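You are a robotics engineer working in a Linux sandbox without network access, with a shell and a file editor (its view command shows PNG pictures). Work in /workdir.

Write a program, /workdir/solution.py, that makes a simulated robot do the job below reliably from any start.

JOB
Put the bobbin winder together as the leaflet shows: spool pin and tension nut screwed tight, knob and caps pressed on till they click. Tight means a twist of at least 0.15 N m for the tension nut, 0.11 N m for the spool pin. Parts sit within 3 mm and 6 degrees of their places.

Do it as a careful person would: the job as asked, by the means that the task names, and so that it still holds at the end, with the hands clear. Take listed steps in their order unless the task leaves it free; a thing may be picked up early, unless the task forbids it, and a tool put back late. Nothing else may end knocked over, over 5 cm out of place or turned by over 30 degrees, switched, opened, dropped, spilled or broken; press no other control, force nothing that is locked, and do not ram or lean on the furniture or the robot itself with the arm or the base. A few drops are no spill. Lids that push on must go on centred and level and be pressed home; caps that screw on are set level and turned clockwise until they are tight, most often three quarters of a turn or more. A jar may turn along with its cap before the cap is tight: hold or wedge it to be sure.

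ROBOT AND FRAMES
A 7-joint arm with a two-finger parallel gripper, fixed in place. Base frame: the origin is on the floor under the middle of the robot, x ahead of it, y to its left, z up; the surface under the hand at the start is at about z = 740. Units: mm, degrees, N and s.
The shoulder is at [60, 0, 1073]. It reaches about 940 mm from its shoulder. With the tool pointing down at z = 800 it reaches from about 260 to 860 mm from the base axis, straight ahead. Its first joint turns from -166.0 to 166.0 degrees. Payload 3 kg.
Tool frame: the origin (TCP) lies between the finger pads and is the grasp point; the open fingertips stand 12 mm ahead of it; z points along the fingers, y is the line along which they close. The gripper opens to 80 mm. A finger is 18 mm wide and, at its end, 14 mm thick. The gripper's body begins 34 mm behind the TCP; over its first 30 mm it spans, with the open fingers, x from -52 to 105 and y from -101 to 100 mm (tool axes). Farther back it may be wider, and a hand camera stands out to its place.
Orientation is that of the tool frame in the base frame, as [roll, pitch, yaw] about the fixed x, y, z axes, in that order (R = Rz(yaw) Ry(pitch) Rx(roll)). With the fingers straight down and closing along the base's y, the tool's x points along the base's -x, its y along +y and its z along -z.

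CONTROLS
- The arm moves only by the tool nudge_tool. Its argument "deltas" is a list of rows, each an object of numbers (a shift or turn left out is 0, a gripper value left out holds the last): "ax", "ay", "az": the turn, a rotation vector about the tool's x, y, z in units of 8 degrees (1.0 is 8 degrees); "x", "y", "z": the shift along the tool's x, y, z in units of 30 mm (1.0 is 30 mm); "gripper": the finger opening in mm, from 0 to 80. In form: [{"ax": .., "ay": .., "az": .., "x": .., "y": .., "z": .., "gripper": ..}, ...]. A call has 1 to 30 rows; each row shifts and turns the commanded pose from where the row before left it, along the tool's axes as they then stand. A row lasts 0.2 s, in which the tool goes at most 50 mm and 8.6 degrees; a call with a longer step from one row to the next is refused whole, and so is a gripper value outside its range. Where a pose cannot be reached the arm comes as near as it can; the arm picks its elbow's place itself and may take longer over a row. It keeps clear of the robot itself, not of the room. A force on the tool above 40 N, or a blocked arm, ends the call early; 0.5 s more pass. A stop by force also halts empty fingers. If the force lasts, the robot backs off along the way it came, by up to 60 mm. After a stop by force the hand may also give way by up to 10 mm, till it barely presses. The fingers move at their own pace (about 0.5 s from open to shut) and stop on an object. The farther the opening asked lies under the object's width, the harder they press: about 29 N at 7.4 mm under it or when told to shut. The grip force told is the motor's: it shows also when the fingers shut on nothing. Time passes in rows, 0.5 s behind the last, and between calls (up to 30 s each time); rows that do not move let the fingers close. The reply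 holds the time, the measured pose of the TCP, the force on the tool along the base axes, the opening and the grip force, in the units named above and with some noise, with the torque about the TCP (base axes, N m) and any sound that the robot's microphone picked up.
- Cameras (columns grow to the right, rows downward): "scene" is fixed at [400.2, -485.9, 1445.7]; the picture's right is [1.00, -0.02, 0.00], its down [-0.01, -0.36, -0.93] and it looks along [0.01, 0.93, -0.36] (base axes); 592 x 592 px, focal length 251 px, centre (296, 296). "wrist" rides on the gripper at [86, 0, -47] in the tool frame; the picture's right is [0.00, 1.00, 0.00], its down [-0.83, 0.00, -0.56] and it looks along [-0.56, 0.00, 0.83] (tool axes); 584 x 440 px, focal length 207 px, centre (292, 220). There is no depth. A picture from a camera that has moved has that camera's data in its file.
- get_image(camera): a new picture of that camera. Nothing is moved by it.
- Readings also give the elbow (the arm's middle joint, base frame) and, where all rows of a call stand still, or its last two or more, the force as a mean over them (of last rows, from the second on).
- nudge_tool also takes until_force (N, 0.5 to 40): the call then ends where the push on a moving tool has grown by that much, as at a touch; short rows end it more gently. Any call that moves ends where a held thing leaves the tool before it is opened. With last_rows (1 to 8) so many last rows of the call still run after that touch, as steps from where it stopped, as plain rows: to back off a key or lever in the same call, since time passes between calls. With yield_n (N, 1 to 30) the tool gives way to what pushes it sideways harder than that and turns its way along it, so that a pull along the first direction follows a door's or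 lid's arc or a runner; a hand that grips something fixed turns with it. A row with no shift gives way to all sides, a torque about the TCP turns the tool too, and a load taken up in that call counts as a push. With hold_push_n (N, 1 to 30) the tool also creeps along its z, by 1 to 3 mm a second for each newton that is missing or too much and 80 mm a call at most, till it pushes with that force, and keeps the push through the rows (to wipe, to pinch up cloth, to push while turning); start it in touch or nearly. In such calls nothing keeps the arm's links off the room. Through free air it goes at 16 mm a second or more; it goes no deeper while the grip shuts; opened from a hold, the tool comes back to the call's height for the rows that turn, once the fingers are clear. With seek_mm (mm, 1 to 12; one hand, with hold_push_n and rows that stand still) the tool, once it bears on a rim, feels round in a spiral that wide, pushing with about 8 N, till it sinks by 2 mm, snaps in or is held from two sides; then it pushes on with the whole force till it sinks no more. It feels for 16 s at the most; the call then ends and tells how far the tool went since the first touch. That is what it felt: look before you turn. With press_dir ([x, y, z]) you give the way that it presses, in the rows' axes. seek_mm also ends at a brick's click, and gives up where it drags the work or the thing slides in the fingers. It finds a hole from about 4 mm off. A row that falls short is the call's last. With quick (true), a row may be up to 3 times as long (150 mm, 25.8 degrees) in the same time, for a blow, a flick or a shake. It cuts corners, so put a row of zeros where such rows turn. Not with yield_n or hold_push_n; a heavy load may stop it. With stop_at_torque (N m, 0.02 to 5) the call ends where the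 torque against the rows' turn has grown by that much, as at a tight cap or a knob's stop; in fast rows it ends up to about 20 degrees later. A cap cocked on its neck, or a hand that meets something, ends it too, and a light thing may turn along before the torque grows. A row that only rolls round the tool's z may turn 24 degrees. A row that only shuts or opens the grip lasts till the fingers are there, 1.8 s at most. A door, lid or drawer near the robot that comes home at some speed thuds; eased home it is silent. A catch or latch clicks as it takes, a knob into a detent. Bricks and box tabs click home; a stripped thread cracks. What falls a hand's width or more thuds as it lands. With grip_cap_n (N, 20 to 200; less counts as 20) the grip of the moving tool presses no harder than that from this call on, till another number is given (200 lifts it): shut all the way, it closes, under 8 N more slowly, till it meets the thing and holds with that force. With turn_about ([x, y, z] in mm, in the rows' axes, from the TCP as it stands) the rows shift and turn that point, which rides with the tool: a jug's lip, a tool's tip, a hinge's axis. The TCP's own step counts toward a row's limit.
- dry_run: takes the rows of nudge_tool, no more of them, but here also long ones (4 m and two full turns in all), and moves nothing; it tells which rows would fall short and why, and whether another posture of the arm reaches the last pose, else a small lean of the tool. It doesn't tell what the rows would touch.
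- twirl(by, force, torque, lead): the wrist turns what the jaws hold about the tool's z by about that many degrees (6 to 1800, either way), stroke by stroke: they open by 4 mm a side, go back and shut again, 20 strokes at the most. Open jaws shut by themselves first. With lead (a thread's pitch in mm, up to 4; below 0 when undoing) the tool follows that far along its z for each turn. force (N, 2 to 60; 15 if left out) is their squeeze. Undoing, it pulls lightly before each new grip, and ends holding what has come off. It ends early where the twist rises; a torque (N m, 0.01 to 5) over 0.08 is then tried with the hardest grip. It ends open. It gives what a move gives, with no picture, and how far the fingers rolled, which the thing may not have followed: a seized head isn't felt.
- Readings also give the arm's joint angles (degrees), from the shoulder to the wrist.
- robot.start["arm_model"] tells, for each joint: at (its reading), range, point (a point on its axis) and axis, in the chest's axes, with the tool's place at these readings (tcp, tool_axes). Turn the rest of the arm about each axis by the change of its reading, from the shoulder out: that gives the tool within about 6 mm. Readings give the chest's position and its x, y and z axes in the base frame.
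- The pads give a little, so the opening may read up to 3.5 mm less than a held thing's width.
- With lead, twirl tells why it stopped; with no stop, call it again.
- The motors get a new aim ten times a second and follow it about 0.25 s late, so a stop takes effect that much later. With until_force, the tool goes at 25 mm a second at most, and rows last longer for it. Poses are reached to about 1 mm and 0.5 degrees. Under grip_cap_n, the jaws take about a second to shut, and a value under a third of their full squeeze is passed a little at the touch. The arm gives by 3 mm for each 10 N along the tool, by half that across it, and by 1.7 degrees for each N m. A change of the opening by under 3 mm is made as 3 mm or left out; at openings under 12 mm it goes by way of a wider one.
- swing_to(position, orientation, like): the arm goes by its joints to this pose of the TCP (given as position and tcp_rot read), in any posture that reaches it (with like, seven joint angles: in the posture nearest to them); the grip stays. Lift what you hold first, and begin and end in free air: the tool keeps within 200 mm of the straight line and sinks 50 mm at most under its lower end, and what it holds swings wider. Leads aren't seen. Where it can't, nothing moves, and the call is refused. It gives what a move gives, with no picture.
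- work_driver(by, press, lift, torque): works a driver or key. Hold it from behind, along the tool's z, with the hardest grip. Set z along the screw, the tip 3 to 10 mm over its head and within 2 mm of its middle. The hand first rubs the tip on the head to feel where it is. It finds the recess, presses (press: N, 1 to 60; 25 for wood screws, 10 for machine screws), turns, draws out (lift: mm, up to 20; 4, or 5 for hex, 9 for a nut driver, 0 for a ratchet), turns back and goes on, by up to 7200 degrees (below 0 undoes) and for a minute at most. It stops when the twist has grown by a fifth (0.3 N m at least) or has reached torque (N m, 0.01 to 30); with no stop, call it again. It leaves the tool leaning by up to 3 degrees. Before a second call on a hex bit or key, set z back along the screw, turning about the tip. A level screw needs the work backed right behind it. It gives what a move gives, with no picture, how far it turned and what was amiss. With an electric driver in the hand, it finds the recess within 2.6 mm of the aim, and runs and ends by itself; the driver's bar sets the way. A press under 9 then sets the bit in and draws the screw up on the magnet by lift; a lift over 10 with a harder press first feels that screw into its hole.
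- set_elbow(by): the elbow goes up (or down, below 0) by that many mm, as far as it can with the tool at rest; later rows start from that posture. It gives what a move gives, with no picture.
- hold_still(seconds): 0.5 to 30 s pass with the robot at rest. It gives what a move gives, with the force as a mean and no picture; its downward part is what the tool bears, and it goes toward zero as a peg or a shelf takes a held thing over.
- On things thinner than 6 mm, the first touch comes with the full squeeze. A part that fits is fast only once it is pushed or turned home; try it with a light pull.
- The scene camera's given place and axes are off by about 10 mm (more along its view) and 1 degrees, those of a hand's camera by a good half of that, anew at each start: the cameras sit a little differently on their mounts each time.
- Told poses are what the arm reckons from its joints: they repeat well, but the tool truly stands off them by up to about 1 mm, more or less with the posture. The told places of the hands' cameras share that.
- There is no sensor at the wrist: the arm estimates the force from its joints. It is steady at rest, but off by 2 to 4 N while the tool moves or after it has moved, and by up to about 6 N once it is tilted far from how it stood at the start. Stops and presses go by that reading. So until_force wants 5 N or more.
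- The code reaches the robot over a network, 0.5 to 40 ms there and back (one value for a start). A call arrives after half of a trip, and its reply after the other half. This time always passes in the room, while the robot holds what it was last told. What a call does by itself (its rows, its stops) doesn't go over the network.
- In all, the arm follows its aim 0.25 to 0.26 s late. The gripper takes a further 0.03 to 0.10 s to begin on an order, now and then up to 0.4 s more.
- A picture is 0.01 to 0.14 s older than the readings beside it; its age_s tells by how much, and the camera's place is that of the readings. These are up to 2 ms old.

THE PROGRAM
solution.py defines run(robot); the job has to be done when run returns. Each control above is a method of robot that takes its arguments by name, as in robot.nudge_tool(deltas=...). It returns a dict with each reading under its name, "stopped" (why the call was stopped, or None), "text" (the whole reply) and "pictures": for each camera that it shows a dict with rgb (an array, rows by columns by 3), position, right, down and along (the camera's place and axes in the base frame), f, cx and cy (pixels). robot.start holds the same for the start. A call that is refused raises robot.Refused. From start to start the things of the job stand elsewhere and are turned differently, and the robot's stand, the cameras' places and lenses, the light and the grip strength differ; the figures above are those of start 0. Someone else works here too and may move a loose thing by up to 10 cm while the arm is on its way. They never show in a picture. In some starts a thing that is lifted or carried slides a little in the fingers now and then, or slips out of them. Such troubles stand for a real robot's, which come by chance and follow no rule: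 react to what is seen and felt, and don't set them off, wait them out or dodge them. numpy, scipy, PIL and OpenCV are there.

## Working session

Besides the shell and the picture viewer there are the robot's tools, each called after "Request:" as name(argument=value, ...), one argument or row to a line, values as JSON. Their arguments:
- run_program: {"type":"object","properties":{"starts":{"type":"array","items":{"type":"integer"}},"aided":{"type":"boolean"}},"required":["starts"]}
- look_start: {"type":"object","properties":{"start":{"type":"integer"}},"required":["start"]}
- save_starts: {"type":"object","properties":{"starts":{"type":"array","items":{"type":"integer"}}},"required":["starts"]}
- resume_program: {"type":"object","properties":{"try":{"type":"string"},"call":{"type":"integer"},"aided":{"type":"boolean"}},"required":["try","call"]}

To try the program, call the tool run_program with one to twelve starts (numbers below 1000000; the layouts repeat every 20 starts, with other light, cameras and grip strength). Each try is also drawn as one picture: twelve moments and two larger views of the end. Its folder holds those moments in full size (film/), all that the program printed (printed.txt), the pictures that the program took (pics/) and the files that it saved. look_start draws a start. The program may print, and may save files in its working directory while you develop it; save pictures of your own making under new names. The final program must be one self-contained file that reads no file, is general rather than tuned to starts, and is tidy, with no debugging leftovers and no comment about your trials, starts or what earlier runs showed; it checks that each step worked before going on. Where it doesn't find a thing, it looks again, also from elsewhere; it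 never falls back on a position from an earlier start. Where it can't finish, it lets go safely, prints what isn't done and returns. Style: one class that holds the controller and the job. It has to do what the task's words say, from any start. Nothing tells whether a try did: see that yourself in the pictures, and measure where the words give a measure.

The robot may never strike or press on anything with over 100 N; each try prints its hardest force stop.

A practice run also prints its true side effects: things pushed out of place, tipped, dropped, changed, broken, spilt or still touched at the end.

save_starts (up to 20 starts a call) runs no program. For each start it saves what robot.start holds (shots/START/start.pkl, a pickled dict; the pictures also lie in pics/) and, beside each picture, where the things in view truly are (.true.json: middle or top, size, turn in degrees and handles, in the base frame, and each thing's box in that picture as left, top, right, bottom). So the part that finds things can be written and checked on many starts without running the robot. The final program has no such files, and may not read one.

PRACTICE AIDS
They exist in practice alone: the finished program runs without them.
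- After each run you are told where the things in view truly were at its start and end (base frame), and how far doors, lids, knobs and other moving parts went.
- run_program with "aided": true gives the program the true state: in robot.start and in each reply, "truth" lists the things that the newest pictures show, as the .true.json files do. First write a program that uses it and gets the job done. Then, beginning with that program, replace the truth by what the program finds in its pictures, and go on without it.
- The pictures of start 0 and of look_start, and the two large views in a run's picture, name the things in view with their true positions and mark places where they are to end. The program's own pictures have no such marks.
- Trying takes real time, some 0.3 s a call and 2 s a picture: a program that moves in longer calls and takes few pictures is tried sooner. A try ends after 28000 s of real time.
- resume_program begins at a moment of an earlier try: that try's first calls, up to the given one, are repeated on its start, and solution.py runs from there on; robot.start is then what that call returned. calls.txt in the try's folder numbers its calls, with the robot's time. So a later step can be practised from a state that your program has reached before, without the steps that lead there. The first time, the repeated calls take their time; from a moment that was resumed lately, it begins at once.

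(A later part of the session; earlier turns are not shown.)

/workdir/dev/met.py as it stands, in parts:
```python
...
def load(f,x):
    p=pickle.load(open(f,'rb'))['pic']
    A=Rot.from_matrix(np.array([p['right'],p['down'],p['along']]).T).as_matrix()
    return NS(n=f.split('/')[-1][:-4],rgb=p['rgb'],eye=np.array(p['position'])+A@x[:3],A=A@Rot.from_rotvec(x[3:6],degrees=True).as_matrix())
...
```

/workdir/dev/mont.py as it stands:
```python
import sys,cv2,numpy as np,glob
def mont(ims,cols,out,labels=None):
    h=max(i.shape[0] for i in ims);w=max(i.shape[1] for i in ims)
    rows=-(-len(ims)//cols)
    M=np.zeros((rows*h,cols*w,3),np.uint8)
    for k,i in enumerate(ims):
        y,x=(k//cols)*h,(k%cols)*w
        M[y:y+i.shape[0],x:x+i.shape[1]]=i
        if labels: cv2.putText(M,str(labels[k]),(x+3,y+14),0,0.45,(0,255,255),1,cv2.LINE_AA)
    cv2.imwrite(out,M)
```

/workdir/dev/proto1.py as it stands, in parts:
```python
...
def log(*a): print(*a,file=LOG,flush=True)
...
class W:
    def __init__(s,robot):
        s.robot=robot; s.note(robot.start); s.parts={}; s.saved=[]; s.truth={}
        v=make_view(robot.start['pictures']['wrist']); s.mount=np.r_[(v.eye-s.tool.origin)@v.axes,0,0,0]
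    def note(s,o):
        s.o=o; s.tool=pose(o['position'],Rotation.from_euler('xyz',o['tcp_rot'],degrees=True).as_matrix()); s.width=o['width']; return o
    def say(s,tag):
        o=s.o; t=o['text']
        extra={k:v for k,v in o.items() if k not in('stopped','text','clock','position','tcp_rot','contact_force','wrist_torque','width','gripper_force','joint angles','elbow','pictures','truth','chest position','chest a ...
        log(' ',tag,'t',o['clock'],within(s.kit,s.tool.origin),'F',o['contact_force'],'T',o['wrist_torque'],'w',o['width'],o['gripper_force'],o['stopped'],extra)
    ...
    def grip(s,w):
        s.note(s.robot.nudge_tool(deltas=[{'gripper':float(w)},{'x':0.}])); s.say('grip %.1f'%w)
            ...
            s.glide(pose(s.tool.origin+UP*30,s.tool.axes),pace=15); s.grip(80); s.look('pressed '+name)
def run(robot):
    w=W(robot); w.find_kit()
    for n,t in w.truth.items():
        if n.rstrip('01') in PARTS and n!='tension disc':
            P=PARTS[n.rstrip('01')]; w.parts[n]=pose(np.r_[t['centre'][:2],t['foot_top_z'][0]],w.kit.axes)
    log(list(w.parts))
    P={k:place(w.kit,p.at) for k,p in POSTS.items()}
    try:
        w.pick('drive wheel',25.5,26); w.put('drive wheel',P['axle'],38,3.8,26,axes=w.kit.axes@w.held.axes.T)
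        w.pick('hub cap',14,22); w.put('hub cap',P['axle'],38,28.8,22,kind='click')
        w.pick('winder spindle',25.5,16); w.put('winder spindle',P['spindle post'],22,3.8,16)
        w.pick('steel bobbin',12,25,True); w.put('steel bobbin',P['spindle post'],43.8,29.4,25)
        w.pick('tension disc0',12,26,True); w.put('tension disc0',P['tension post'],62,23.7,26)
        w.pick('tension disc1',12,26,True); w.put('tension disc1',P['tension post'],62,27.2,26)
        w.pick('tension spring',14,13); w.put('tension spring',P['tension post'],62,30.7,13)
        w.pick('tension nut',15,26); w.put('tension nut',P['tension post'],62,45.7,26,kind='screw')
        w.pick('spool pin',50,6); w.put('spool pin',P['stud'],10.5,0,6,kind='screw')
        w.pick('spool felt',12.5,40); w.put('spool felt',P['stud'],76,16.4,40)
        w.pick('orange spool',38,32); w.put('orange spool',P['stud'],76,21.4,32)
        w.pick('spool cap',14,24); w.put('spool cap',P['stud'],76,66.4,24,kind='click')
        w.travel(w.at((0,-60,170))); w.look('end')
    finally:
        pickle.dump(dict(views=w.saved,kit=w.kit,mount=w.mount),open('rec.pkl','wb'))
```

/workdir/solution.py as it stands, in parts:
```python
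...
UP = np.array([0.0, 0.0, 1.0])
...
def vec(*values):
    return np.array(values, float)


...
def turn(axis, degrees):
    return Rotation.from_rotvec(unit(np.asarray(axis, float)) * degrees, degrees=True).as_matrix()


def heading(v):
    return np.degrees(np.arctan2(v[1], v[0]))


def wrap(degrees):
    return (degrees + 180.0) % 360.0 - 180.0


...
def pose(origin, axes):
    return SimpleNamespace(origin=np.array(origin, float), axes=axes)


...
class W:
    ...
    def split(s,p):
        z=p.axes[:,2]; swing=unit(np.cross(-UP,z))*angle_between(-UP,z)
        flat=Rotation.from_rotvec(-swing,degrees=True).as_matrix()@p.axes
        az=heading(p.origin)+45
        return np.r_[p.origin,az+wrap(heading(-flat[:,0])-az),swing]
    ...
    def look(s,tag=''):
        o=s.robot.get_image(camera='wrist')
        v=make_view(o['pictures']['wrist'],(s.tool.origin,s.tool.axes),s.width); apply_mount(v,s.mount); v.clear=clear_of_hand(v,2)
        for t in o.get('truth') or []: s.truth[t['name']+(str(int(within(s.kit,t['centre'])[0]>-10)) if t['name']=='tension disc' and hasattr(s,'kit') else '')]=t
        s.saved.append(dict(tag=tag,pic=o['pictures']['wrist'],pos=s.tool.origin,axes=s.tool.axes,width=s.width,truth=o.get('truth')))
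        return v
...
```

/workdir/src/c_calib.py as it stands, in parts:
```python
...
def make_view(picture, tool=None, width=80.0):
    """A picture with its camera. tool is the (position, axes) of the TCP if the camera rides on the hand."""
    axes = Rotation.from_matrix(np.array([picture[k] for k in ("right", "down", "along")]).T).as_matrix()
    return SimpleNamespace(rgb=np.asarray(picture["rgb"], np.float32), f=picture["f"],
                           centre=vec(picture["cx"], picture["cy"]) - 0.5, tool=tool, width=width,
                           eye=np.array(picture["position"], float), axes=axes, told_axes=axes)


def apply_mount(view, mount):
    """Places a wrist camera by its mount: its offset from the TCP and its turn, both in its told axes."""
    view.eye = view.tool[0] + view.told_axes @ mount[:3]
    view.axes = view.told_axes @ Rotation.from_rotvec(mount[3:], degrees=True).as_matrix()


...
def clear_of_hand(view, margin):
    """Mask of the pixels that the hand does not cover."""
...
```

View /workdir/runs/009_start45/film.png

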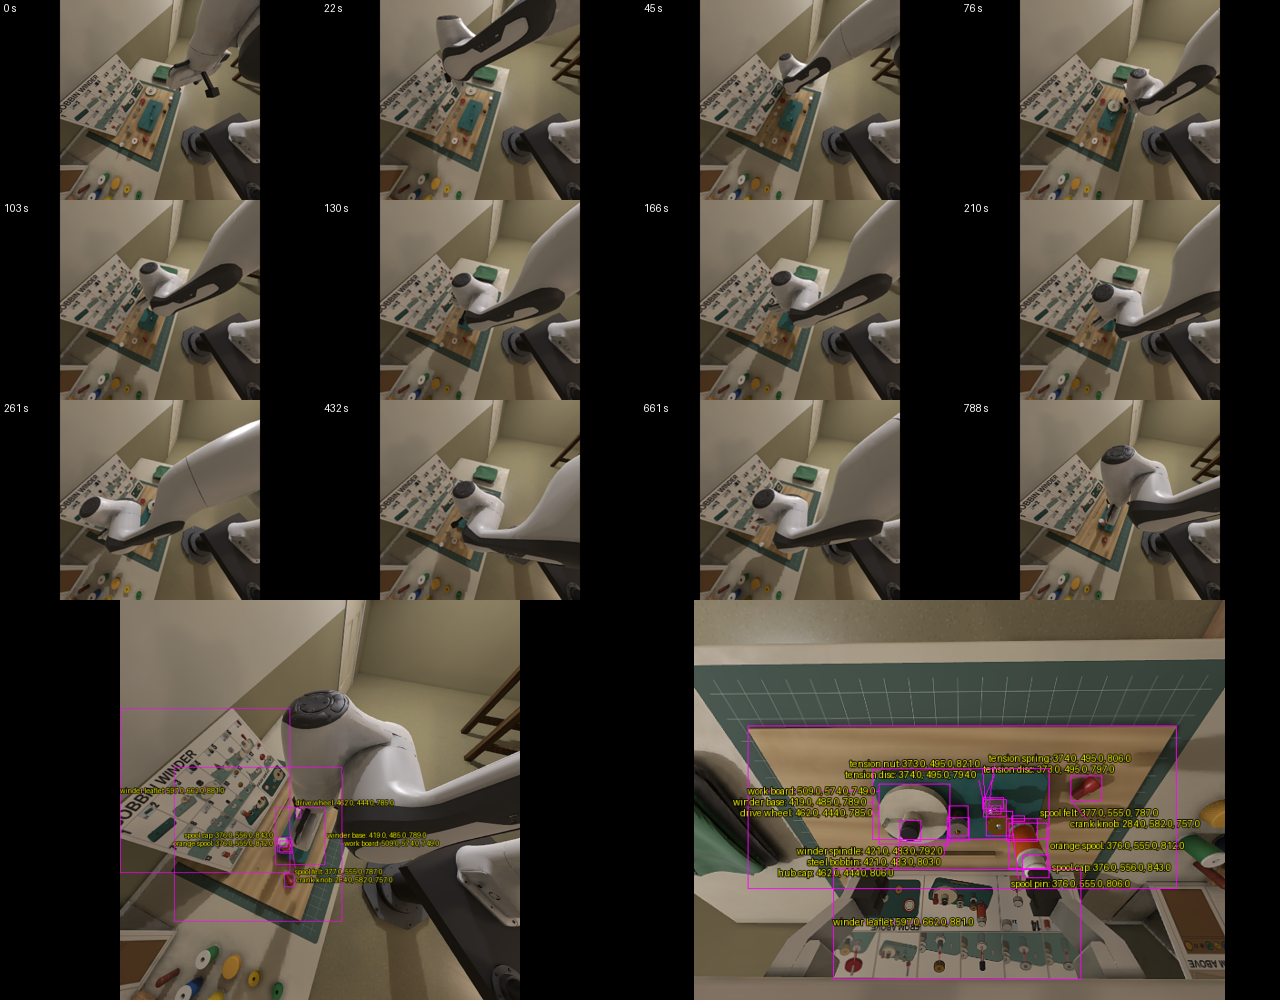

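```bash
cd /workdir && tail -n +151 runs/009_start45/log.txt | grep -v -E '^(clock|position|tcp_rot|contact_force|wrist_torque|width|gripper_force|joint|elbow|chest|stops so far|  settle|  grip 80|  lifted|  hover)' | sed -E "s/, the hardest at 40 N//; s/'stops so far': '1'//; s/'mean force': \[[^]]*\],?//; s/the force on the tool changed by as much as was asked; the commanded pose now lies on the row's line, as far along as the tool got/FORCE/g" | cut -c1-330
```

```text
  fit tension disc1 [ 14.8  105.12   9.9 ] [-0.42  0.42  0.12] -45.05038584547289 0.73
  grip 38.0 t 223.4 [ 15.89 104.9   48.28] F [1.3, -0.2, -0.9] T [0.02, 0.18, -0.1] w 38.5 0.1 None { }
  down t 231.9 [ 14.83 105.68  22.18] F [0.9, -2.3, 2.2] T [0.24, 0.28, 0.01] w 38.5 0.1 stopped in row 12: FORCE {, 'stopped in row 12': "FORCE"}
  grip 0.0 t 233.1 [ 14.9  105.61  22.18] F [0.7, -2.2, 1.4] T [0.2, 0.2, 0.02] w 23.3 26.2 None { }
  held [ 0.52 -0.   12.28]
  yaw (np.float64(0.32005249093172816), -10, array([11.55,  6.56, 13.48]))
  down t 247.9 [-40.57 -24.83  68.48] F [-0.6, -1.8, 2.8] T [0.07, -0.02, 0.03] w 23.3 26.0 None {}
  down t 250.6 [-40.21 -24.76  59.48] F [-0.2, -2.6, 7.1] T [0.11, 0.15, -0.07] w 23.3 26.0 None {}
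  bottom at 27.202988307855776 top 62 seat 27.2
  grip 36.0 t 252.0 [-40.21 -24.9   59.48] F [0.7, -1.5, 2.6] T [0.16, 0.18, -0.07] w 36.3 0.0 None { }
tension spring
  yaw (np.float64(1.0237702478300985), -20, array([ 3.78, 17.49,  2.46]))
  fit tension spring [-132.51  108.37   -1.15] [-0.19  0.98 -0.93] -45.050465318682484 0.68
  grip 25.0 t 261.4 [-131.69  107.82   50.68] F [-0.5, -0.9, -0.4] T [0.17, 0.02, -0.06] w 24.9 0.1 None { }
  at t 267.2 [-133.6   109.44   20.08] F [0.1, -4.0, 12.1] T [0.01, 0.22, -0.08] w 24.9 0.3 None {}
  err [ 0.62 -1.35  7.24]
  grip 0.0 t 268.3 [-132.19  109.58   18.38] F [3.8, -3.1, 10.2] T [0.1, 0.43, -0.03] w 11.7 26.2 None { }
  held [ 1.29 -0.   19.53]
  yaw (np.float64(0.136980330394), -10, array([ 8.55, 10.55, 24.23]))
  down t 283.2 [-40.   -23.98  75.68] F [2.3, -1.5, 1.0] T [0.16, 0.26, 0.03] w 11.7 25.8 None {}
  down t 285.3 [-40.   -23.7   69.28] F [1.5, -2.3, 4.8] T [0.2, 0.31, 0.0] w 11.7 25.7 None {}
  bottom at 29.75363757526611 top 62 seat 30.7
  grip 23.0 t 286.5 [-39.72 -23.7   68.08] F [2.0, -1.0, 1.9] T [0.13, 0.29, -0.01] w 22.7 0.1 None { }
tension nut
  yaw (np.float64(0.22643733512792585), 0, array([ 4.78, 39.21, 30.  ]))
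  fit tension nut [-175.65  -88.88   -0.88] [-0.26  1.15 -0.67] -45.05029736417798 0.52
  grip 38.0 t 295.2 [-174.22  -89.5    48.48] F [1.1, -2.5, 1.4] T [0.32, 0.17, 0.0] w 37.4 0.1 None { }
  at t 301.1 [-175.57  -89.15   14.08] F [2.1, -0.3, 2.9] T [0.05, 0.2, 0.07] w 37.4 0.0 None {}
  err [-0.28  0.08 -0.03]
  grip 0.0 t 302.2 [-175.57  -89.29   14.08] F [1.9, 0.5, 3.4] T [-0.12, 0.13, 0.0] w 24.6 25.9 None { }
  held [-0.31  0.   14.97]
  yaw (np.float64(0.03636355543134448), -10, array([15.05, 12.48, 34.67]))
  down t 312.9 [-40.36 -25.46  85.88] F [2.0, -3.7, 1.2] T [0.41, 0.18, -0.03] w 24.4 25.6 stopped in row 19: FORCE {, 'stopped in row 19': "FORCE"}
  bottom at 50.91399590499714 top 62 seat 45.7
  twirl t 373.5 [-40.28 -25.25  84.88] F [2.1, -0.8, -0.6] T [0.09, 0.23, -0.13] w 38.7 0.0 None { , 'fingers rolled': 1010.0, 'strokes': 7}
mean force: [1.66, -0.99, -0.4]
fingers rolled: 1010.0
strokes: 7
  twirl t 432.5 [-39.22 -25.89  82.48] F [1.2, -3.4, 2.1] T [0.42, 0.18, -0.14] w 37.6 0.0 None { , 'fingers rolled': 900.0, 'strokes': 6}
mean force: [1.13, -3.28, 1.77]
fingers rolled: 900.0
strokes: 6
  twirl t 465.4 [-39.93 -25.46  82.58] F [1.1, -2.8, 1.9] T [0.24, 0.14, -0.07] w 37.6 0.0 the twist at the wrist rose to the torque asked for { , 'fingers rolled': 248.0, 'strokes': 4}
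mean force: [1.12, -2.74, 1.81]
fingers rolled: 248.0
strokes: 4
stopped: the twist at the wrist rose to the torque asked for
  grip 36.0 t 466.4 [-39.93 -25.46  82.68] F [1.1, -2.8, 1.8] T [0.24, 0.15, -0.07] w 37.6 0.0 None { }
spool pin
  yaw (np.float64(0.0018234937131419398), 0, array([39.78, 39.44, 50.47]))
  fit spool pin [-165.23   80.64   -0.35] [ 0.07  0.54 -0.14] -45.05007685536094 0.79
  grip 18.0 t 475.1 [-164.76   79.79  110.98] F [2.2, -3.2, 0.4] T [0.34, 0.26, 0.0] w 18.0 0.1 None { }
  at t 477.8 [-164.9    80.35   49.68] F [0.9, -0.4, 2.6] T [0.04, 0.07, -0.05] w 18.0 0.0 None {}
  err [-0.2   0.33  0.04]
  grip 0.0 t 478.9 [-164.9    80.35   49.78] F [1.0, -0.5, 2.7] T [0.02, 0.08, -0.05] w 5.9 26.4 None { }
  held [-0.3   0.   50.14]
  yaw (np.float64(0.013190381345773307), 20, array([40.14, 33.23, 35.95]))
  down t 489.8 [-80.06  19.26  76.08] F [1.9, -1.7, 2.4] T [0.31, 0.23, -0.06] w 5.9 26.0 stopped in row 13: FORCE {, 'stopped in row 13': "FORCE"}
  bottom at 5.946901132108337 top 10.5 seat 0
  twirl t 556.4 [-79.99  19.33  73.28] F [1.5, -1.2, -1.3] T [0.17, 0.18, -0.15] w 13.0 0.1 None { , 'fingers rolled': 1080.0, 'strokes': 8}
mean force: [1.47, -1.19, -1.34]
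fingers rolled: 1080.0
strokes: 8
  twirl t 623.3 [-79.85  18.91  70.58] F [1.9, 0.0, -0.2] T [0.01, 0.18, -0.11] w 13.0 0.1 None { , 'fingers rolled': 1080.0, 'strokes': 8}
mean force: [1.67, -0.09, -0.2]
fingers rolled: 1080.0
strokes: 8
  twirl t 661.2 [-83.88  16.71  70.68] F [1.3, -2.4, 0.3] T [0.31, 0.16, -0.06] w 13.0 0.0 it turns too hard, or the strokes slip, at about 0.13 N m { , 'fingers rolled': 402.0, 'strokes': 5}
mean force: [1.27, -2.41, 0.34]
fingers rolled: 402.0
strokes: 5
stopped: it turns too hard, or the strokes slip, at about 0.13 N m
  grip 16.0 t 662.2 [-83.95  16.78  70.68] F [1.3, -2.4, 0.3] T [0.31, 0.14, -0.08] w 16.1 0.2 None { }
spool felt
  yaw (np.float64(0.5741814689606984), 20, array([ 2.28, 36.65, 18.01]))
  fit spool felt [ 74.29 105.13   9.68] [-0.38  2.32 -0.1 ] -45.05039566716727 0.89
  grip 52.0 t 671.9 [ 76.13 104.25  49.98] F [1.0, -2.6, 0.1] T [0.23, 0.08, 0.01] w 51.9 0.0 None { }
  at t 677.5 [ 74.15 104.96  22.78] F [1.8, -1.0, 1.2] T [0.0, 0.26, -0.06] w 51.9 0.0 None {}
  err [-0.11 -0.19  0.6 ]
  grip 0.0 t 678.7 [ 74.08 104.89  22.68] F [1.8, -1.0, 1.2] T [-0.01, 0.27, -0.03] w 36.3 26.1 None { }
  held [-0.09 -0.   13.  ]
  yaw (np.float64(1.6069590313690163), 0, array([19.4 , 14.66, -3.75]))
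  down t 689.2 [-79.71  19.47 108.68] F [1.0, -3.6, 0.7] T [0.41, 0.18, -0.04] w 36.3 26.0 stopped in row 9: FORCE {, 'stopped in row 9': "FORCE"}
  bottom at 75.68402956508169 top 76 seat 16.4
  seek t 696.5 [-81.34  18.84  61.98] F [0.6, -1.9, 0.8] T [0.15, 0.13, -0.05] w 36.3 26.2 stopped in row 5: it sank and bears again, or is held from two sides; the commanded pose is now the measured one { 'the tool went since the first touch': [-1.9, 0.6, -46.7], , 'stopped in row 5': 'it sank and bears again, or is held from t
mean force: [0.94, -3.23, 5.58]
the tool went since the first touch: [-1.9, 0.6, -46.7]
stopped in row 5: it sank and bears again, or is held from two sides; the commanded pose is now the measured one
  bottom at 28.983400028350957
  down t 697.3 [-81.41  18.91  61.98] F [0.3, -2.2, 2.9] T [0.17, 0.14, -0.04] w 36.3 25.5 None {}
  bottom at 28.983419831189735
  grip 50.0 t 698.5 [-81.41  18.91  61.98] F [0.4, -2.0, 3.0] T [0.16, 0.12, -0.06] w 50.4 0.0 None { }
orange spool
  yaw (np.float64(0.008464196890928501), 50, array([27.78, 34.42, 45.57]))
  fit orange spool [-189.68   17.29   -0.06] [-0.03  2.08  0.15] -45.049721681950544 0.77
  grip 44.0 t 708.0 [-187.96   16.05   79.38] F [2.0, -1.8, 2.2] T [0.31, 0.15, 0.0] w 44.0 0.1 None { }
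  at t 714.0 [-190.87   17.82   37.88] F [2.1, -2.2, -0.5] T [0.31, 0.31, -0.06] w 44.0 0.0 None {}
  err [ 1.27 -0.33 -0.05]
  grip 0.0 t 715.2 [-190.44   17.96   37.88] F [1.6, -2.1, -1.1] T [0.28, 0.22, -0.08] w 31.5 26.2 None { }
  held [ 1.02 -0.   37.95]
  yaw (np.float64(0.09171823629224266), 0, array([32.7 , 17.93, 19.34]))
  down t 724.0 [-80.42  21.59 134.28] F [-0.3, -2.4, 2.6] T [0.2, -0.08, -0.06] w 31.2 26.1 stopped in row 8: FORCE {, 'stopped in row 8': "FORCE"}
  bottom at 76.3430133051869 top 76 seat 21.4
  seek t 734.6 [-82.47  18.83  79.38] F [-0.3, -1.6, 3.0] T [0.17, -0.02, -0.01] w 31.2 26.1 stopped in row 5: it sank and bears again, or is held from two sides; the commanded pose is now the measured one { 'the tool went since the first touch': [-3.4, -0.2, -54.8], , 'stopped in row 5': 'it sank and bears again, or is held fro
mean force: [1.17, -2.76, 6.03]
the tool went since the first touch: [-3.4, -0.2, -54.8]
stopped in row 5: it sank and bears again, or is held from two sides; the commanded pose is now the measured one
  bottom at 21.45751137275579
  down t 735.7 [-82.47  18.98  79.28] F [-0.8, -2.4, 5.9] T [0.15, 0.01, -0.01] w 31.2 26.1 None {}
  bottom at 21.355100569574574
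  grip 42.0 t 737.1 [-82.47  18.83  79.28] F [-0.6, -1.1, 1.6] T [0.17, -0.04, -0.01] w 42.2 0.1 None { }
spool cap
  yaw (np.float64(0.2963490659625733), -50, array([ 3.78,   inf, 38.47]))
  fit spool cap [-235.86   89.33   -0.04] [0.32 1.66 0.17] -45.05037362258927 0.92
  grip 36.0 t 746.1 [-234.7    87.86   48.58] F [1.6, -2.1, -1.3] T [0.33, 0.11, -0.05] w 36.1 0.0 None { }
  at t 751.9 [-235.41   88.99   14.48] F [2.4, -0.8, 0.5] T [0.09, 0.28, -0.13] w 36.1 0.0 None {}
  err [0.13 0.55 0.52]
  grip 0.0 t 753.0 [-235.41   88.99   14.48] F [1.5, -1.3, 0.3] T [0.15, 0.2, -0.16] w 23.1 25.9 None { }
  held [ 0.18  0.   14.52]
  yaw (np.float64(0.21918602543905188), 0, array([35.41,  4.64, 40.92]))
  down t 763.8 [-79.92  19.97 110.48] F [2.2, -2.0, 1.0] T [0.24, 0.1, -0.08] w 23.1 25.6 stopped in row 9: FORCE {, 'stopped in row 9': "FORCE"}
  bottom at 75.96145071235401 top 76 seat 66.4
  grip 34.0 t 765.0 [-79.92  19.97 110.48] F [2.3, -1.9, 0.4] T [0.23, 0.1, -0.07] w 34.1 0.1 None { }
  grip 0.0 t 767.5 [-80.56  20.32 149.98] F [1.2, -1.5, -1.9] T [0.18, 0.07, -0.01] w 0.0 19.6 None { }
  down t 771.7 [-80.35  20.25 123.18] F [0.9, -0.7, 1.7] T [0.27, 0.32, -0.11] w 0.0 19.1 stopped in row 13: FORCE {, 'stopped in row 13': "FORCE"}
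  top at 91.18486758383358 80.4
stopped in row 13: FORCE
  down t 774.6 [-79.78  21.24 123.18] F [1.9, -1.9, 1.9] T [0.29, 0.21, 0.0] w 0.0 19.1 stopped in row 12: FORCE {, 'stopped in row 12': "FORCE"}
  top at 91.18486758383358 80.4
stopped in row 12: FORCE
  down t 777.5 [-79.57  20.18 121.48] F [1.3, -2.0, 0.4] T [0.22, 0.07, -0.16] w 0.0 19.0 stopped in row 12: FORCE {, 'stopped in row 12': "FORCE"}
  top at 89.48486758383365 80.4
stopped in row 12: FORCE
  down t 783.0 [-79.29  20.32 114.38] F [1.3, -1.7, 3.1] T [0.24, 0.14, -0.07] w 0.0 19.6 stopped in row 25: FORCE {, 'stopped in row 25': "FORCE"}
  top at 82.38486758383362 80.4
stopped in row 25: FORCE
```

```bash
cd /workdir
cat >> dev/lib.py <<'EOF'
def rec(run):
    d=pickle.load(open(glob.glob('/workdir/runs/%s*/rec.pkl'%run)[0],'rb')); V=[]
    for v in d['views']:
        w=make_view(v['pic'],(v['pos'],v['axes']),v['width']); w.tag=v['tag']; apply_mount(w,d['mount']); w.clear=clear_of_hand(w,2); w.truth=v.get('truth'); V.append(w)
    return d,V
EOF
cat > dev/t2.py <<'EOF'
from lib import *
d,V=rec('009')
ims=[];L=[]
for v in V:
    if v.tag.startswith(('hover','shut')):
        ims.append(cv2.resize(v.rgb[215:395,202:382,::-1].astype(np.uint8),None,fx=1.5,fy=1.5,interpolation=cv2.INTER_CUBIC)); L.append(v.tag)
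mont(ims,6,'v/a.png',L)
EOF
python3 dev/t2.py; grep -n twirl runs/009_start45/calls.txt | cut -c1-150
```

```text
237:237 373.5 s twirl
239:239 432.5 s twirl
241:241 465.4 s twirl
265:265 556.4 s twirl
267:267 623.3 s twirl
269:269 661.2 s twirl
```

View /workdir/v/a.png

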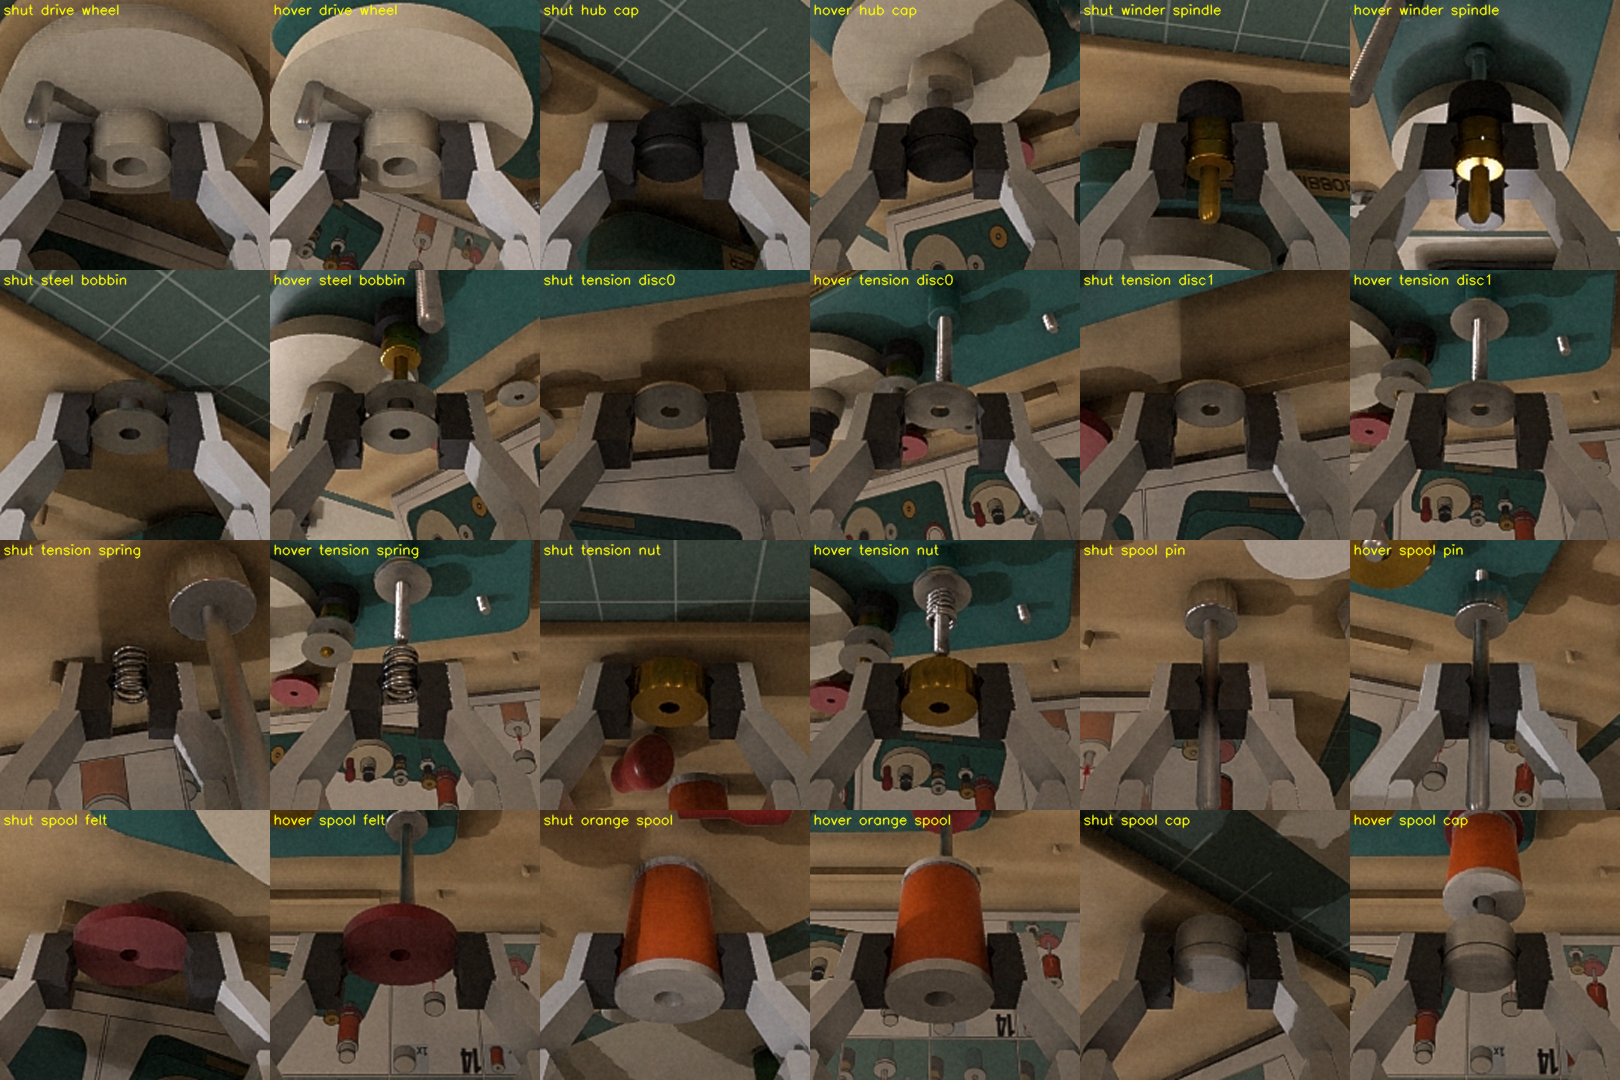

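```bash
cd /workdir && python3 - <<'EOF'
s=open('dev/proto1.py').read()
open('dev/wbase.py','w').write(s[:s.index('def run(robot):')].replace("        v=make_view(robot.start['pictures']['wrist']); s.mount","        if not robot.start.get('pictures'): return\n        v=make_view(robot.start['pictures']['wrist']); s.mount"))
EOF
cat > dev/exp.py <<'EOF'
def run(robot):
    w=W.__new__(W); w.robot=robot; w.saved=[]; w.truth={}
    w.note(robot.hold_still(seconds=0.5))
    w.kit=pose((420.73,484.63,748.22),turn(UP,-45.05)); w.mount=vec(2.73,-50.06,-96.93,-0.01,-0.45,0.09)
    log(w.o['text'])
    def stroke(n,step,tag):
        T=[];P=[]
        for k in range(n):
            w.note(robot.nudge_tool(deltas=[{'az':step/8/3}]*3)); T.append(w.o['wrist_torque'][2]); P.append(w.o['contact_force'][:2])
        log(tag,T,'F',P[::4]); w.say('end')
    w.note(robot.nudge_tool(deltas=[{'az':-2.5}]*7))
    for k in range(4):
        w.grip(0); stroke(20,9,'grip'); w.grip(16)
        if k==0: stroke(5,-9,'freeback'); stroke(5,9,'free')
        w.note(robot.nudge_tool(deltas=[{'az':-2.5}]*9))
    w.note(robot.nudge_tool(deltas=[{'az':2.5}]*7))
    w.grip(0); stroke(20,-3,'undo')
EOF
cat src/*.py dev/wbase.py dev/exp.py > solution.py
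```

```text
(no output)
```

Request:
resume_program(
  try="009_start45",
  call=268,
)

```text
start 45: the program ran to its end; ended at 773 s after 126 calls; force stops 1, the hardest at 40 N; side effects: bw pin is still touched; picture: runs/010_start45/film.png
truly, at the start (base frame, mm): drive wheel middle [615.0, 410.0, 761.0], turned -45.0 degrees; winder spindle middle [401.0, 384.0, 768.0], turned 71.0 degrees; steel bobbin middle [482.0, 289.0, 753.0], turned 30.0 degrees; tension disc middle [467.0, 587.0, 760.0], turned -45.0 degrees; tension disc middle [506.0, 548.0, 760.0], turned -45.0 degrees; tension spring middle [404.0, 654.0, 755.0], turned -51.0 degrees; spool felt middle [548.0, 504.0, 760.0], turned -45.0 degrees; orange spool middle [299.0, 629.0, 770.0], turned 39.0 degrees; hub cap middle [437.0, 322.0, 755.0], turned -41.0 degrees; crank knob middle [285.0, 575.0, 757.0], turned 16.0 degrees; tension nut middle [234.0, 545.0, 755.0], turned 168.0 degrees; spool pin middle [361.0, 658.0, 786.0], turned 135.0 degrees; spool cap middle [317.0, 713.0, 755.0], turned -45.0 degrees; winder base middle [421.0, 484.0, 789.0], turned -45.0 degrees; work board middle [509.0, 573.0, 749.0], turned -45.0 degrees
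truly, at the end (base frame, mm): drive wheel middle [463.0, 442.0, 785.0], turned -44.0 degrees; winder spindle middle [422.0, 482.0, 792.0], turned -29.0 degrees; steel bobbin middle [423.0, 482.0, 803.0], turned -61.0 degrees; tension disc middle [375.0, 494.0, 794.0], turned -64.0 degrees; tension disc middle [374.0, 494.0, 797.0], turned -34.0 degrees; tension spring middle [375.0, 494.0, 806.0], turned -36.0 degrees; spool felt middle [548.0, 505.0, 760.0], turned -45.0 degrees; orange spool middle [300.0, 629.0, 770.0], turned 39.0 degrees; crank knob middle [285.0, 577.0, 757.0], turned 67.0 degrees; tension nut middle [374.0, 494.0, 821.0], turned 150.0 degrees; spool pin middle [378.0, 554.0, 806.0], turned 168.0 degrees; spool cap middle [317.0, 713.0, 755.0], turned -45.0 degrees; winder base middle [420.0, 484.0, 789.0], turned -45.0 degrees; work board middle [510.0, 573.0, 749.0], turned -45.0 degrees; winder leaflet middle [597.0, 660.0, 881.0], turned -45.0 degrees; thread wax middle [161.0, 774.0, 750.0], turned 135.0 degrees
```

```bash
cd /workdir && sed -E "s/, the hardest at 40 N//; s/'stops so far': '1'//" runs/010_start45/log.txt | cut -c1-330
```

```text
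clock: 624.4
position: [377.8, 554.3, 818.7]
tcp_rot: [178.8, 0.2, -117.1]
contact_force: [1.9, 0.0, -0.2]
mean force: [1.87, -0.02, -0.2]
wrist_torque: [0.02, 0.2, -0.09]
width: 13.0
gripper_force: 0.0
joint angles: [45.5, 37.1, 15.1, 106.5, -12.8, 38.0, 5.0]
elbow: [223.0, 196.2, 1277.0]
chest position: [0.0, 0.2, 1073.1]
chest axes: [[1.0, 0.0, 0.0], [0.0, 1.0, 0.0], [0.0, 0.0, 1.0]]
stops so far: 1
  grip 0.0 t 627.4 [-79.92  19.4   70.38] F [1.7, -0.9, 2.0] T [0.12, 0.11, -0.06] w 5.9 25.7 None {'mean force': [1.57, -1.35, 1.31], }
grip [-0.21, -0.01, 0.07, 0.0, 0.02, 0.08, 0.03, -0.02, 0.02, 0.06, 0.06, -0.09, 0.07, 0.01, -0.01, 0.02, -0.01, -0.02, -0.15, 0.04] F [[1.5, -1.5], [1.4, -0.8], [3.1, -1.5], [2.8, -3.1], [-0.3, -3.8]]
  end t 650.1 [-80.63  18.27  70.38] F [0.5, -1.2, -1.1] T [0.37, 0.23, 0.04] w 5.9 26.4 None {}
  grip 16.0 t 651.1 [-79.99  19.62  70.28] F [0.9, -1.8, 0.0] T [0.32, 0.19, -0.06] w 16.1 0.0 None {'mean force': [0.7, -1.96, -0.45], }
freeback [-0.03, -0.05, -0.05, -0.06, -0.06] F [[1.6, -1.6], [1.4, -1.4]]
  end t 656.8 [-79.92  18.84  70.58] F [1.4, -1.4, -1.4] T [0.26, 0.25, -0.06] w 16.1 0.0 None {}
free [-0.2, 0.04, -0.15, -0.07, -0.16] F [[2.9, -2.7], [0.5, -3.0]]
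  end t 662.4 [-80.13  19.33  70.58] F [0.5, -3.0, 1.4] T [0.22, 0.12, -0.16] w 16.1 0.0 None {}
  grip 0.0 t 665.9 [-79.85  19.19  70.58] F [3.1, 0.2, -1.1] T [0.04, 0.4, -0.03] w 5.9 26.3 None {'mean force': [3.13, -0.18, -1.15], }
grip [-0.05, 0.02, -0.03, -0.11, 0.03, 0.08, -0.1, 0.07, -0.01, -0.06, -0.04, 0.0, -0.03, 0.0, 0.1, 0.12, 0.0, -0.01, 0.06, 0.16] F [[1.4, -3.0], [3.1, -0.5], [1.7, -1.3], [1.5, -3.2], [1.9, -3.1]]
  end t 688.8 [-80.34  18.27  70.58] F [1.1, -1.7, 0.1] T [0.29, 0.27, 0.16] w 5.9 25.9 None {}
  grip 16.0 t 690.0 [-80.13  19.19  69.88] F [1.5, -2.7, 1.6] T [0.39, 0.13, -0.04] w 16.1 0.1 None {'mean force': [1.26, -2.45, 1.07], }
  grip 0.0 t 693.4 [-80.13  18.91  70.38] F [4.2, -2.5, 0.2] T [0.25, 0.41, 0.04] w 5.9 26.1 None {'mean force': [3.58, -2.29, 0.18], }
grip [-0.05, -0.01, 0.03, -0.01, -0.09, -0.01, -0.08, -0.01, -0.01, 0.09, -0.03, 0.03, 0.0, -0.01, 0.03, 0.04, 0.0, -0.05, -0.13, 0.02] F [[2.2, -1.5], [2.3, -1.2], [4.2, 1.1], [0.4, -3.1], [1.3, -4.8]]
  end t 716.1 [-80.2   18.41  70.38] F [1.4, -1.4, -1.7] T [-0.05, 0.27, 0.02] w 5.9 25.7 None {}
  grip 16.0 t 717.3 [-80.13  18.48  70.38] F [2.0, -0.9, -1.9] T [0.0, 0.29, -0.04] w 16.1 0.0 None {'mean force': [1.9, -0.97, -1.95], }
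  grip 0.0 t 720.7 [-79.78  19.55  70.08] F [0.7, -2.3, -0.2] T [0.26, 0.02, 0.11] w 5.9 26.2 None {'mean force': [0.66, -2.34, -0.29], }
grip [0.04, -0.12, 0.06, 0.05, -0.08, 0.02, -0.01, -0.06, -0.01, 0.03, 0.03, -0.15, -0.08, 0.01, -0.08, 0.07, -0.13, -0.05, -0.11, 0.02] F [[2.7, -2.0], [2.3, -2.1], [1.3, 2.1], [3.3, -3.0], [1.8, -2.3]]
  end t 743.5 [-80.27  18.48  70.28] F [0.6, -3.8, -0.1] T [0.2, 0.18, 0.02] w 5.9 25.9 None {}
  grip 16.0 t 744.5 [-80.13  18.48  70.28] F [4.1, -1.1, -1.0] T [0.23, 0.38, -0.11] w 16.1 0.1 None {'mean force': [3.18, -1.52, -0.82], }
  grip 0.0 t 750.0 [-79.99  19.47  70.58] F [1.7, -1.6, 1.1] T [0.2, 0.01, -0.15] w 5.7 26.0 None {'mean force': [1.46, -1.39, 1.06], }
undo [-0.08, -0.08, -0.09, -0.09, -0.12, -0.1, 0.03, -0.08, -0.08, -0.14, -0.19, -0.14, -0.16, -0.2, -0.18, -0.16, -0.17, -0.21, -0.18, -0.12] F [[1.0, 0.3], [2.5, -2.6], [4.0, 0.1], [0.2, -0.9], [-0.3, -0.5]]
  end t 772.9 [-80.77  18.98  70.68] F [-2.7, -2.3, 1.2] T [0.44, -0.06, -0.12] w 5.7 25.8 None {}
```

```bash
cd /workdir && cat > dev/exp.py <<'EOF'
def run(robot):
    w=W.__new__(W); w.robot=robot; w.saved=[]; w.truth={}
    w.note(robot.hold_still(seconds=0.5))
    w.kit=pose((420.73,484.63,748.22),turn(UP,-45.05)); w.mount=vec(2.73,-50.06,-96.93,-0.01,-0.45,0.09)
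    def tr():
        w.look(); return [(w.truth[n]['yaw'],w.truth[n]['centre']) for n in('tension nut','winder base') if n in w.truth]
    log(w.o['joint angles'],tr())
    y0=heading(w.tool.axes[:,0])
    for thr in (0.1,0.1,0.1,0.1,0.1,0.15,0.15,0.2,0.25,0.3,0.4,0.5,0.7,1.0):
        w.note(robot.nudge_tool(deltas=[{'gripper':0.},{'x':0.}])); a=heading(w.tool.axes[:,0])
        w.note(robot.nudge_tool(deltas=[{'az':2.5/8}]*30,stop_at_torque=thr))
        b=heading(w.tool.axes[:,0]); o=w.o
        log(thr,'turned',round(wrap(a-b),1),o['wrist_torque'][2],o['stopped'],tr(),[l for l in o['text'].split('\n') if 'sound' in l or 'hear' in l])
        w.note(robot.nudge_tool(deltas=[{'gripper':36.},{'x':0.}]+[{'az':-wrap(y0-b)/8/5}]*5))
EOF
cat src/*.py dev/wbase.py dev/exp.py > solution.py
```

```text
(no output)
```

Request:
resume_program(
  try="009_start45",
  call=240,
  aided=true,
)

```text
start 45: the program ran to its end; ended at 555 s after 58 calls; force stops 1, the hardest at 40 N; side effects: none; picture: runs/011_start45/film.png
truly, at the start (base frame, mm): drive wheel middle [615.0, 410.0, 761.0], turned -45.0 degrees; winder spindle middle [401.0, 384.0, 768.0], turned 71.0 degrees; steel bobbin middle [482.0, 289.0, 753.0], turned 30.0 degrees; tension disc middle [467.0, 587.0, 760.0], turned -45.0 degrees; tension disc middle [506.0, 548.0, 760.0], turned -45.0 degrees; tension spring middle [404.0, 654.0, 755.0], turned -51.0 degrees; spool felt middle [548.0, 504.0, 760.0], turned -45.0 degrees; orange spool middle [299.0, 629.0, 770.0], turned 39.0 degrees; hub cap middle [437.0, 322.0, 755.0], turned -41.0 degrees; crank knob middle [285.0, 575.0, 757.0], turned 16.0 degrees; tension nut middle [234.0, 545.0, 755.0], turned 168.0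 degrees; spool pin middle [361.0, 658.0, 786.0], turned 135.0 degrees; spool cap middle [317.0, 713.0, 755.0], turned -45.0 degrees; winder base middle [421.0, 484.0, 789.0], turned -45.0 degrees; work board middle [509.0, 573.0, 749.0], turned -45.0 degrees
truly, at the end (base frame, mm): drive wheel middle [463.0, 442.0, 785.0], turned -45.0 degrees; winder spindle middle [422.0, 483.0, 792.0], turned -29.0 degrees; steel bobbin middle [422.0, 483.0, 803.0], turned -61.0 degrees; tension disc middle [375.0, 495.0, 794.0], turned -64.0 degrees; tension disc middle [374.0, 495.0, 797.0], turned -34.0 degrees; tension spring middle [373.0, 495.0, 806.0], turned -40.0 degrees; spool felt middle [549.0, 504.0, 760.0], turned -45.0 degrees; hub cap middle [463.0, 442.0, 806.0], turned -117.0 degrees; crank knob middle [285.0, 576.0, 757.0], turned 67.0 degrees; tension nut middle [374.0, 495.0, 821.0], turned 142.0 degrees; spool cap middle [318.0, 713.0, 755.0], turned -45.0 degrees; winder base middle [420.0, 485.0, 789.0], turned -45.0 degrees; work board middle [510.0, 573.0, 749.0], turned -45.0 degrees; winder leaflet middle [597.0, 660.0, 881.0], turned -45.0 degrees; yellow bobbin middle [117.0, 729.0, 745.0], turned 135.0 degrees; thread wax middle [161.0, 774.0, 750.0], turned 135.0 degrees
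```

```bash
cd /workdir && cut -c1-260 runs/011*/log.txt
```

```text
[82.9, 30.3, -25.0, 119.1, 22.8, 34.4, 118.9] [(36.0, [374.0, 495.0, 821.0]), (-45.0, [421.0, 484.0, 789.0])]
0.1 turned 3.9 -0.05 stopped in row 3: the torque grew by the amount asked; the commanded pose is now the measured one [(32.0, [375.0, 494.0, 821.0]), (-45.0, [421.0, 484.0, 789.0])] []
0.1 turned 28.4 -0.02 None [(7.0, [374.0, 495.0, 821.0]), (-45.0, [420.0, 485.0, 789.0])] []
0.1 turned 8.1 -0.08 stopped in row 4: the torque grew by the amount asked; the commanded pose is now the measured one [(-1.0, [374.0, 495.0, 821.0]), (-45.0, [420.0, 485.0, 789.0])] []
0.1 turned 7.0 -0.05 stopped in row 4: the torque grew by the amount asked; the commanded pose is now the measured one [(-9.0, [374.0, 495.0, 821.0]), (-45.0, [420.0, 485.0, 789.0])] []
0.1 turned 3.3 -0.02 stopped in row 3: the torque grew by the amount asked; the commanded pose is now the measured one [(-12.0, [374.0, 495.0, 821.0]), (-45.0, [420.0, 485.0, 789.0])] []
0.15 turned 28.1 -0.06 None [(-39.0, [374.0, 495.0, 821.0]), (-45.0, [420.0, 485.0, 789.0])] []
0.15 turned 28.5 -0.01 None [(-68.0, [374.0, 495.0, 821.0]), (-45.0, [420.0, 485.0, 789.0])] []
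0.2 turned 28.5 0.0 None [(-96.0, [374.0, 495.0, 821.0]), (-45.0, [420.0, 485.0, 789.0])] []
0.25 turned 28.5 0.08 None [(-127.0, [374.0, 495.0, 821.0]), (-45.0, [420.0, 485.0, 789.0])] []
0.3 turned 28.1 0.0 None [(-155.0, [374.0, 495.0, 821.0]), (-45.0, [420.0, 485.0, 789.0])] []
0.4 turned 28.2 -0.06 None [(-173.0, [374.0, 495.0, 821.0]), (-45.0, [420.0, 485.0, 789.0])] []
0.5 turned 28.9 -0.01 None [(160.0, [374.0, 495.0, 821.0]), (-45.0, [420.0, 485.0, 789.0])] []
0.7 turned 29.0 0.04 None [(143.0, [374.0, 495.0, 821.0]), (-45.0, [420.0, 485.0, 789.0])] []
1.0 turned 28.9 -0.07 None [(142.0, [374.0, 495.0, 821.0]), (-45.0, [420.0, 485.0, 789.0])] []
```

```bash
cd /workdir && cat > dev/exp.py <<'EOF'
def run(robot):
    w=W.__new__(W); w.robot=robot; w.saved=[]; w.truth={}
    w.note(robot.hold_still(seconds=0.5))
    w.kit=pose((420.73,484.63,748.22),turn(UP,-45.05)); w.mount=vec(2.73,-50.06,-96.93,-0.01,-0.45,0.09)
    def tr():
        w.look(); return [w.truth[n]['yaw'] for n in('tension nut','winder base') if n in w.truth]
    def N(rows,**k): return w.note(robot.nudge_tool(deltas=rows,**k))
    N([{'az':-2.5}]*8); N([{'gripper':0.},{'x':0.}]); N([{'az':2.}]*10); N([{'gripper':36.},{'x':0.}]+[{'az':-2.5}]*9); N([{'gripper':0.},{'x':0.}])
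    log(w.o['joint angles'],tr())
    for k in range(24):
        T=[]
        for j in range(2): N([{'az':3.5/8/2}]*2); T.append(w.o['wrist_torque'][2])
        log(round(heading(w.tool.axes[:,0]),1),T,w.o['contact_force'],w.o['width'],tr(),[l for l in w.o['text'].split('\n') if 'sound' in l or 'hear' in l])
EOF
cat src/*.py dev/wbase.py dev/exp.py > solution.py
```

```text
(no output)
```

Request:
resume_program(
  try="009_start45",
  call=240,
  aided=true,
)

```text
start 45: the program ran to its end; ended at 489 s after 79 calls; force stops 0; side effects: bw nut is still touched; picture: runs/012_start45/film.png
truly, at the start (base frame, mm): drive wheel middle [615.0, 410.0, 761.0], turned -45.0 degrees; winder spindle middle [401.0, 384.0, 768.0], turned 71.0 degrees; steel bobbin middle [482.0, 289.0, 753.0], turned 30.0 degrees; tension disc middle [467.0, 587.0, 760.0], turned -45.0 degrees; tension disc middle [506.0, 548.0, 760.0], turned -45.0 degrees; tension spring middle [404.0, 654.0, 755.0], turned -51.0 degrees; spool felt middle [548.0, 504.0, 760.0], turned -45.0 degrees; orange spool middle [299.0, 629.0, 770.0], turned 39.0 degrees; hub cap middle [437.0, 322.0, 755.0], turned -41.0 degrees; crank knob middle [285.0, 575.0, 757.0], turned 16.0 degrees; tension nut middle [234.0, 545.0, 755.0], turned 168.0 degrees; spool pin middle [361.0, 658.0, 786.0], turned 135.0 degrees; spool cap middle [317.0, 713.0, 755.0], turned -45.0 degrees; winder base middle [421.0, 484.0, 789.0], turned -45.0 degrees; work board middle [509.0, 573.0, 749.0], turned -45.0 degrees
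truly, at the end (base frame, mm): drive wheel middle [463.0, 442.0, 785.0], turned -44.0 degrees; winder spindle middle [422.0, 482.0, 792.0], turned -29.0 degrees; steel bobbin middle [423.0, 482.0, 803.0], turned -61.0 degrees; tension disc middle [375.0, 494.0, 794.0], turned -64.0 degrees; tension disc middle [374.0, 494.0, 797.0], turned -34.0 degrees; tension spring middle [374.0, 495.0, 806.0], turned -35.0 degrees; spool felt middle [548.0, 505.0, 760.0], turned -45.0 degrees; orange spool middle [299.0, 629.0, 770.0], turned 39.0 degrees; hub cap middle [463.0, 442.0, 806.0], turned -117.0 degrees; crank knob middle [285.0, 577.0, 757.0], turned 67.0 degrees; tension nut middle [374.0, 494.0, 821.0], turned 136.0 degrees; spool pin middle [361.0, 658.0, 786.0], turned 135.0 degrees; spool cap middle [317.0, 713.0, 755.0], turned -45.0 degrees; winder base middle [420.0, 484.0, 789.0], turned -45.0 degrees; work board middle [509.0, 573.0, 749.0], turned -45.0 degrees; winder leaflet middle [597.0, 660.0, 881.0], turned -45.0 degrees
```

```bash
cd /workdir && cut -c1-260 runs/012*/log.txt
```

```text
[52.4, 27.6, 5.0, 119.7, -3.6, 32.4, -43.4] [-125.0, -45.0]
-83.7 [0.02, -0.06] [-0.4, -2.2, 0.3] 25.1 [-132.0, -45.0] []
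-90.5 [0.0, -0.03] [0.2, -2.7, 0.8] 25.1 [-139.0, -45.0] []
-97.7 [-0.09, -0.01] [1.3, -3.6, 0.7] 25.1 [-146.0, -45.0] []
-104.5 [0.01, 0.01] [2.1, -1.9, 0.0] 25.1 [-153.0, -45.0] []
-111.6 [-0.07, -0.04] [0.2, -1.6, 1.6] 25.1 [-160.0, -45.0] []
-118.6 [-0.04, -0.02] [3.0, -2.3, 1.2] 25.1 [-167.0, -45.0] []
-125.7 [-0.04, -0.03] [2.0, -2.0, -0.5] 25.1 [-174.0, -45.0] []
-132.6 [-0.01, -0.07] [2.0, -1.5, 0.8] 25.1 [179.0, -45.0] []
-139.6 [-0.09, 0.04] [2.0, -2.4, -0.8] 25.1 [172.0, -45.0] []
-146.4 [-0.02, -0.1] [2.1, -1.8, -0.9] 25.1 [165.0, -45.0] []
-153.2 [-0.03, 0.11] [0.5, -3.3, -0.4] 25.1 [159.0, -45.0] []
-160.4 [0.02, 0.04] [1.0, -3.0, -0.5] 25.3 [154.0, -45.0] []
-167.2 [0.02, 0.0] [-1.0, -3.6, 0.5] 25.1 [154.0, -45.0] []
-174.7 [-0.02, -0.07] [0.4, -1.9, 0.0] 24.4 [154.0, -45.0] []
178.6 [-0.09, -0.18] [1.6, 0.6, 0.8] 23.5 [154.0, -45.0] []
171.6 [0.16, 0.28] [-0.2, -0.7, 0.9] 23.5 [149.0, -45.0] []
164.9 [0.19, 0.27] [2.5, -2.3, 0.1] 23.5 [143.0, -45.0] []
158.0 [0.43, 0.29] [2.1, 0.6, 0.6] 23.5 [138.0, -45.0] []
151.0 [0.27, 0.32] [-1.0, 0.5, 1.7] 24.2 [136.0, -45.0] []
143.8 [0.35, 0.25] [2.4, -0.6, 0.4] 24.9 [136.0, -45.0] []
136.7 [0.24, 0.06] [2.0, -2.3, -0.1] 25.3 [136.0, -45.0] []
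129.4 [0.14, 0.05] [-1.3, -1.5, 0.7] 25.1 [136.0, -45.0] []
122.6 [0.02, -0.08] [2.3, -0.8, -0.8] 24.4 [136.0, -45.0] []
115.3 [-0.22, -0.28] [3.5, -2.6, -1.6] 23.5 [136.0, -45.0] []
```

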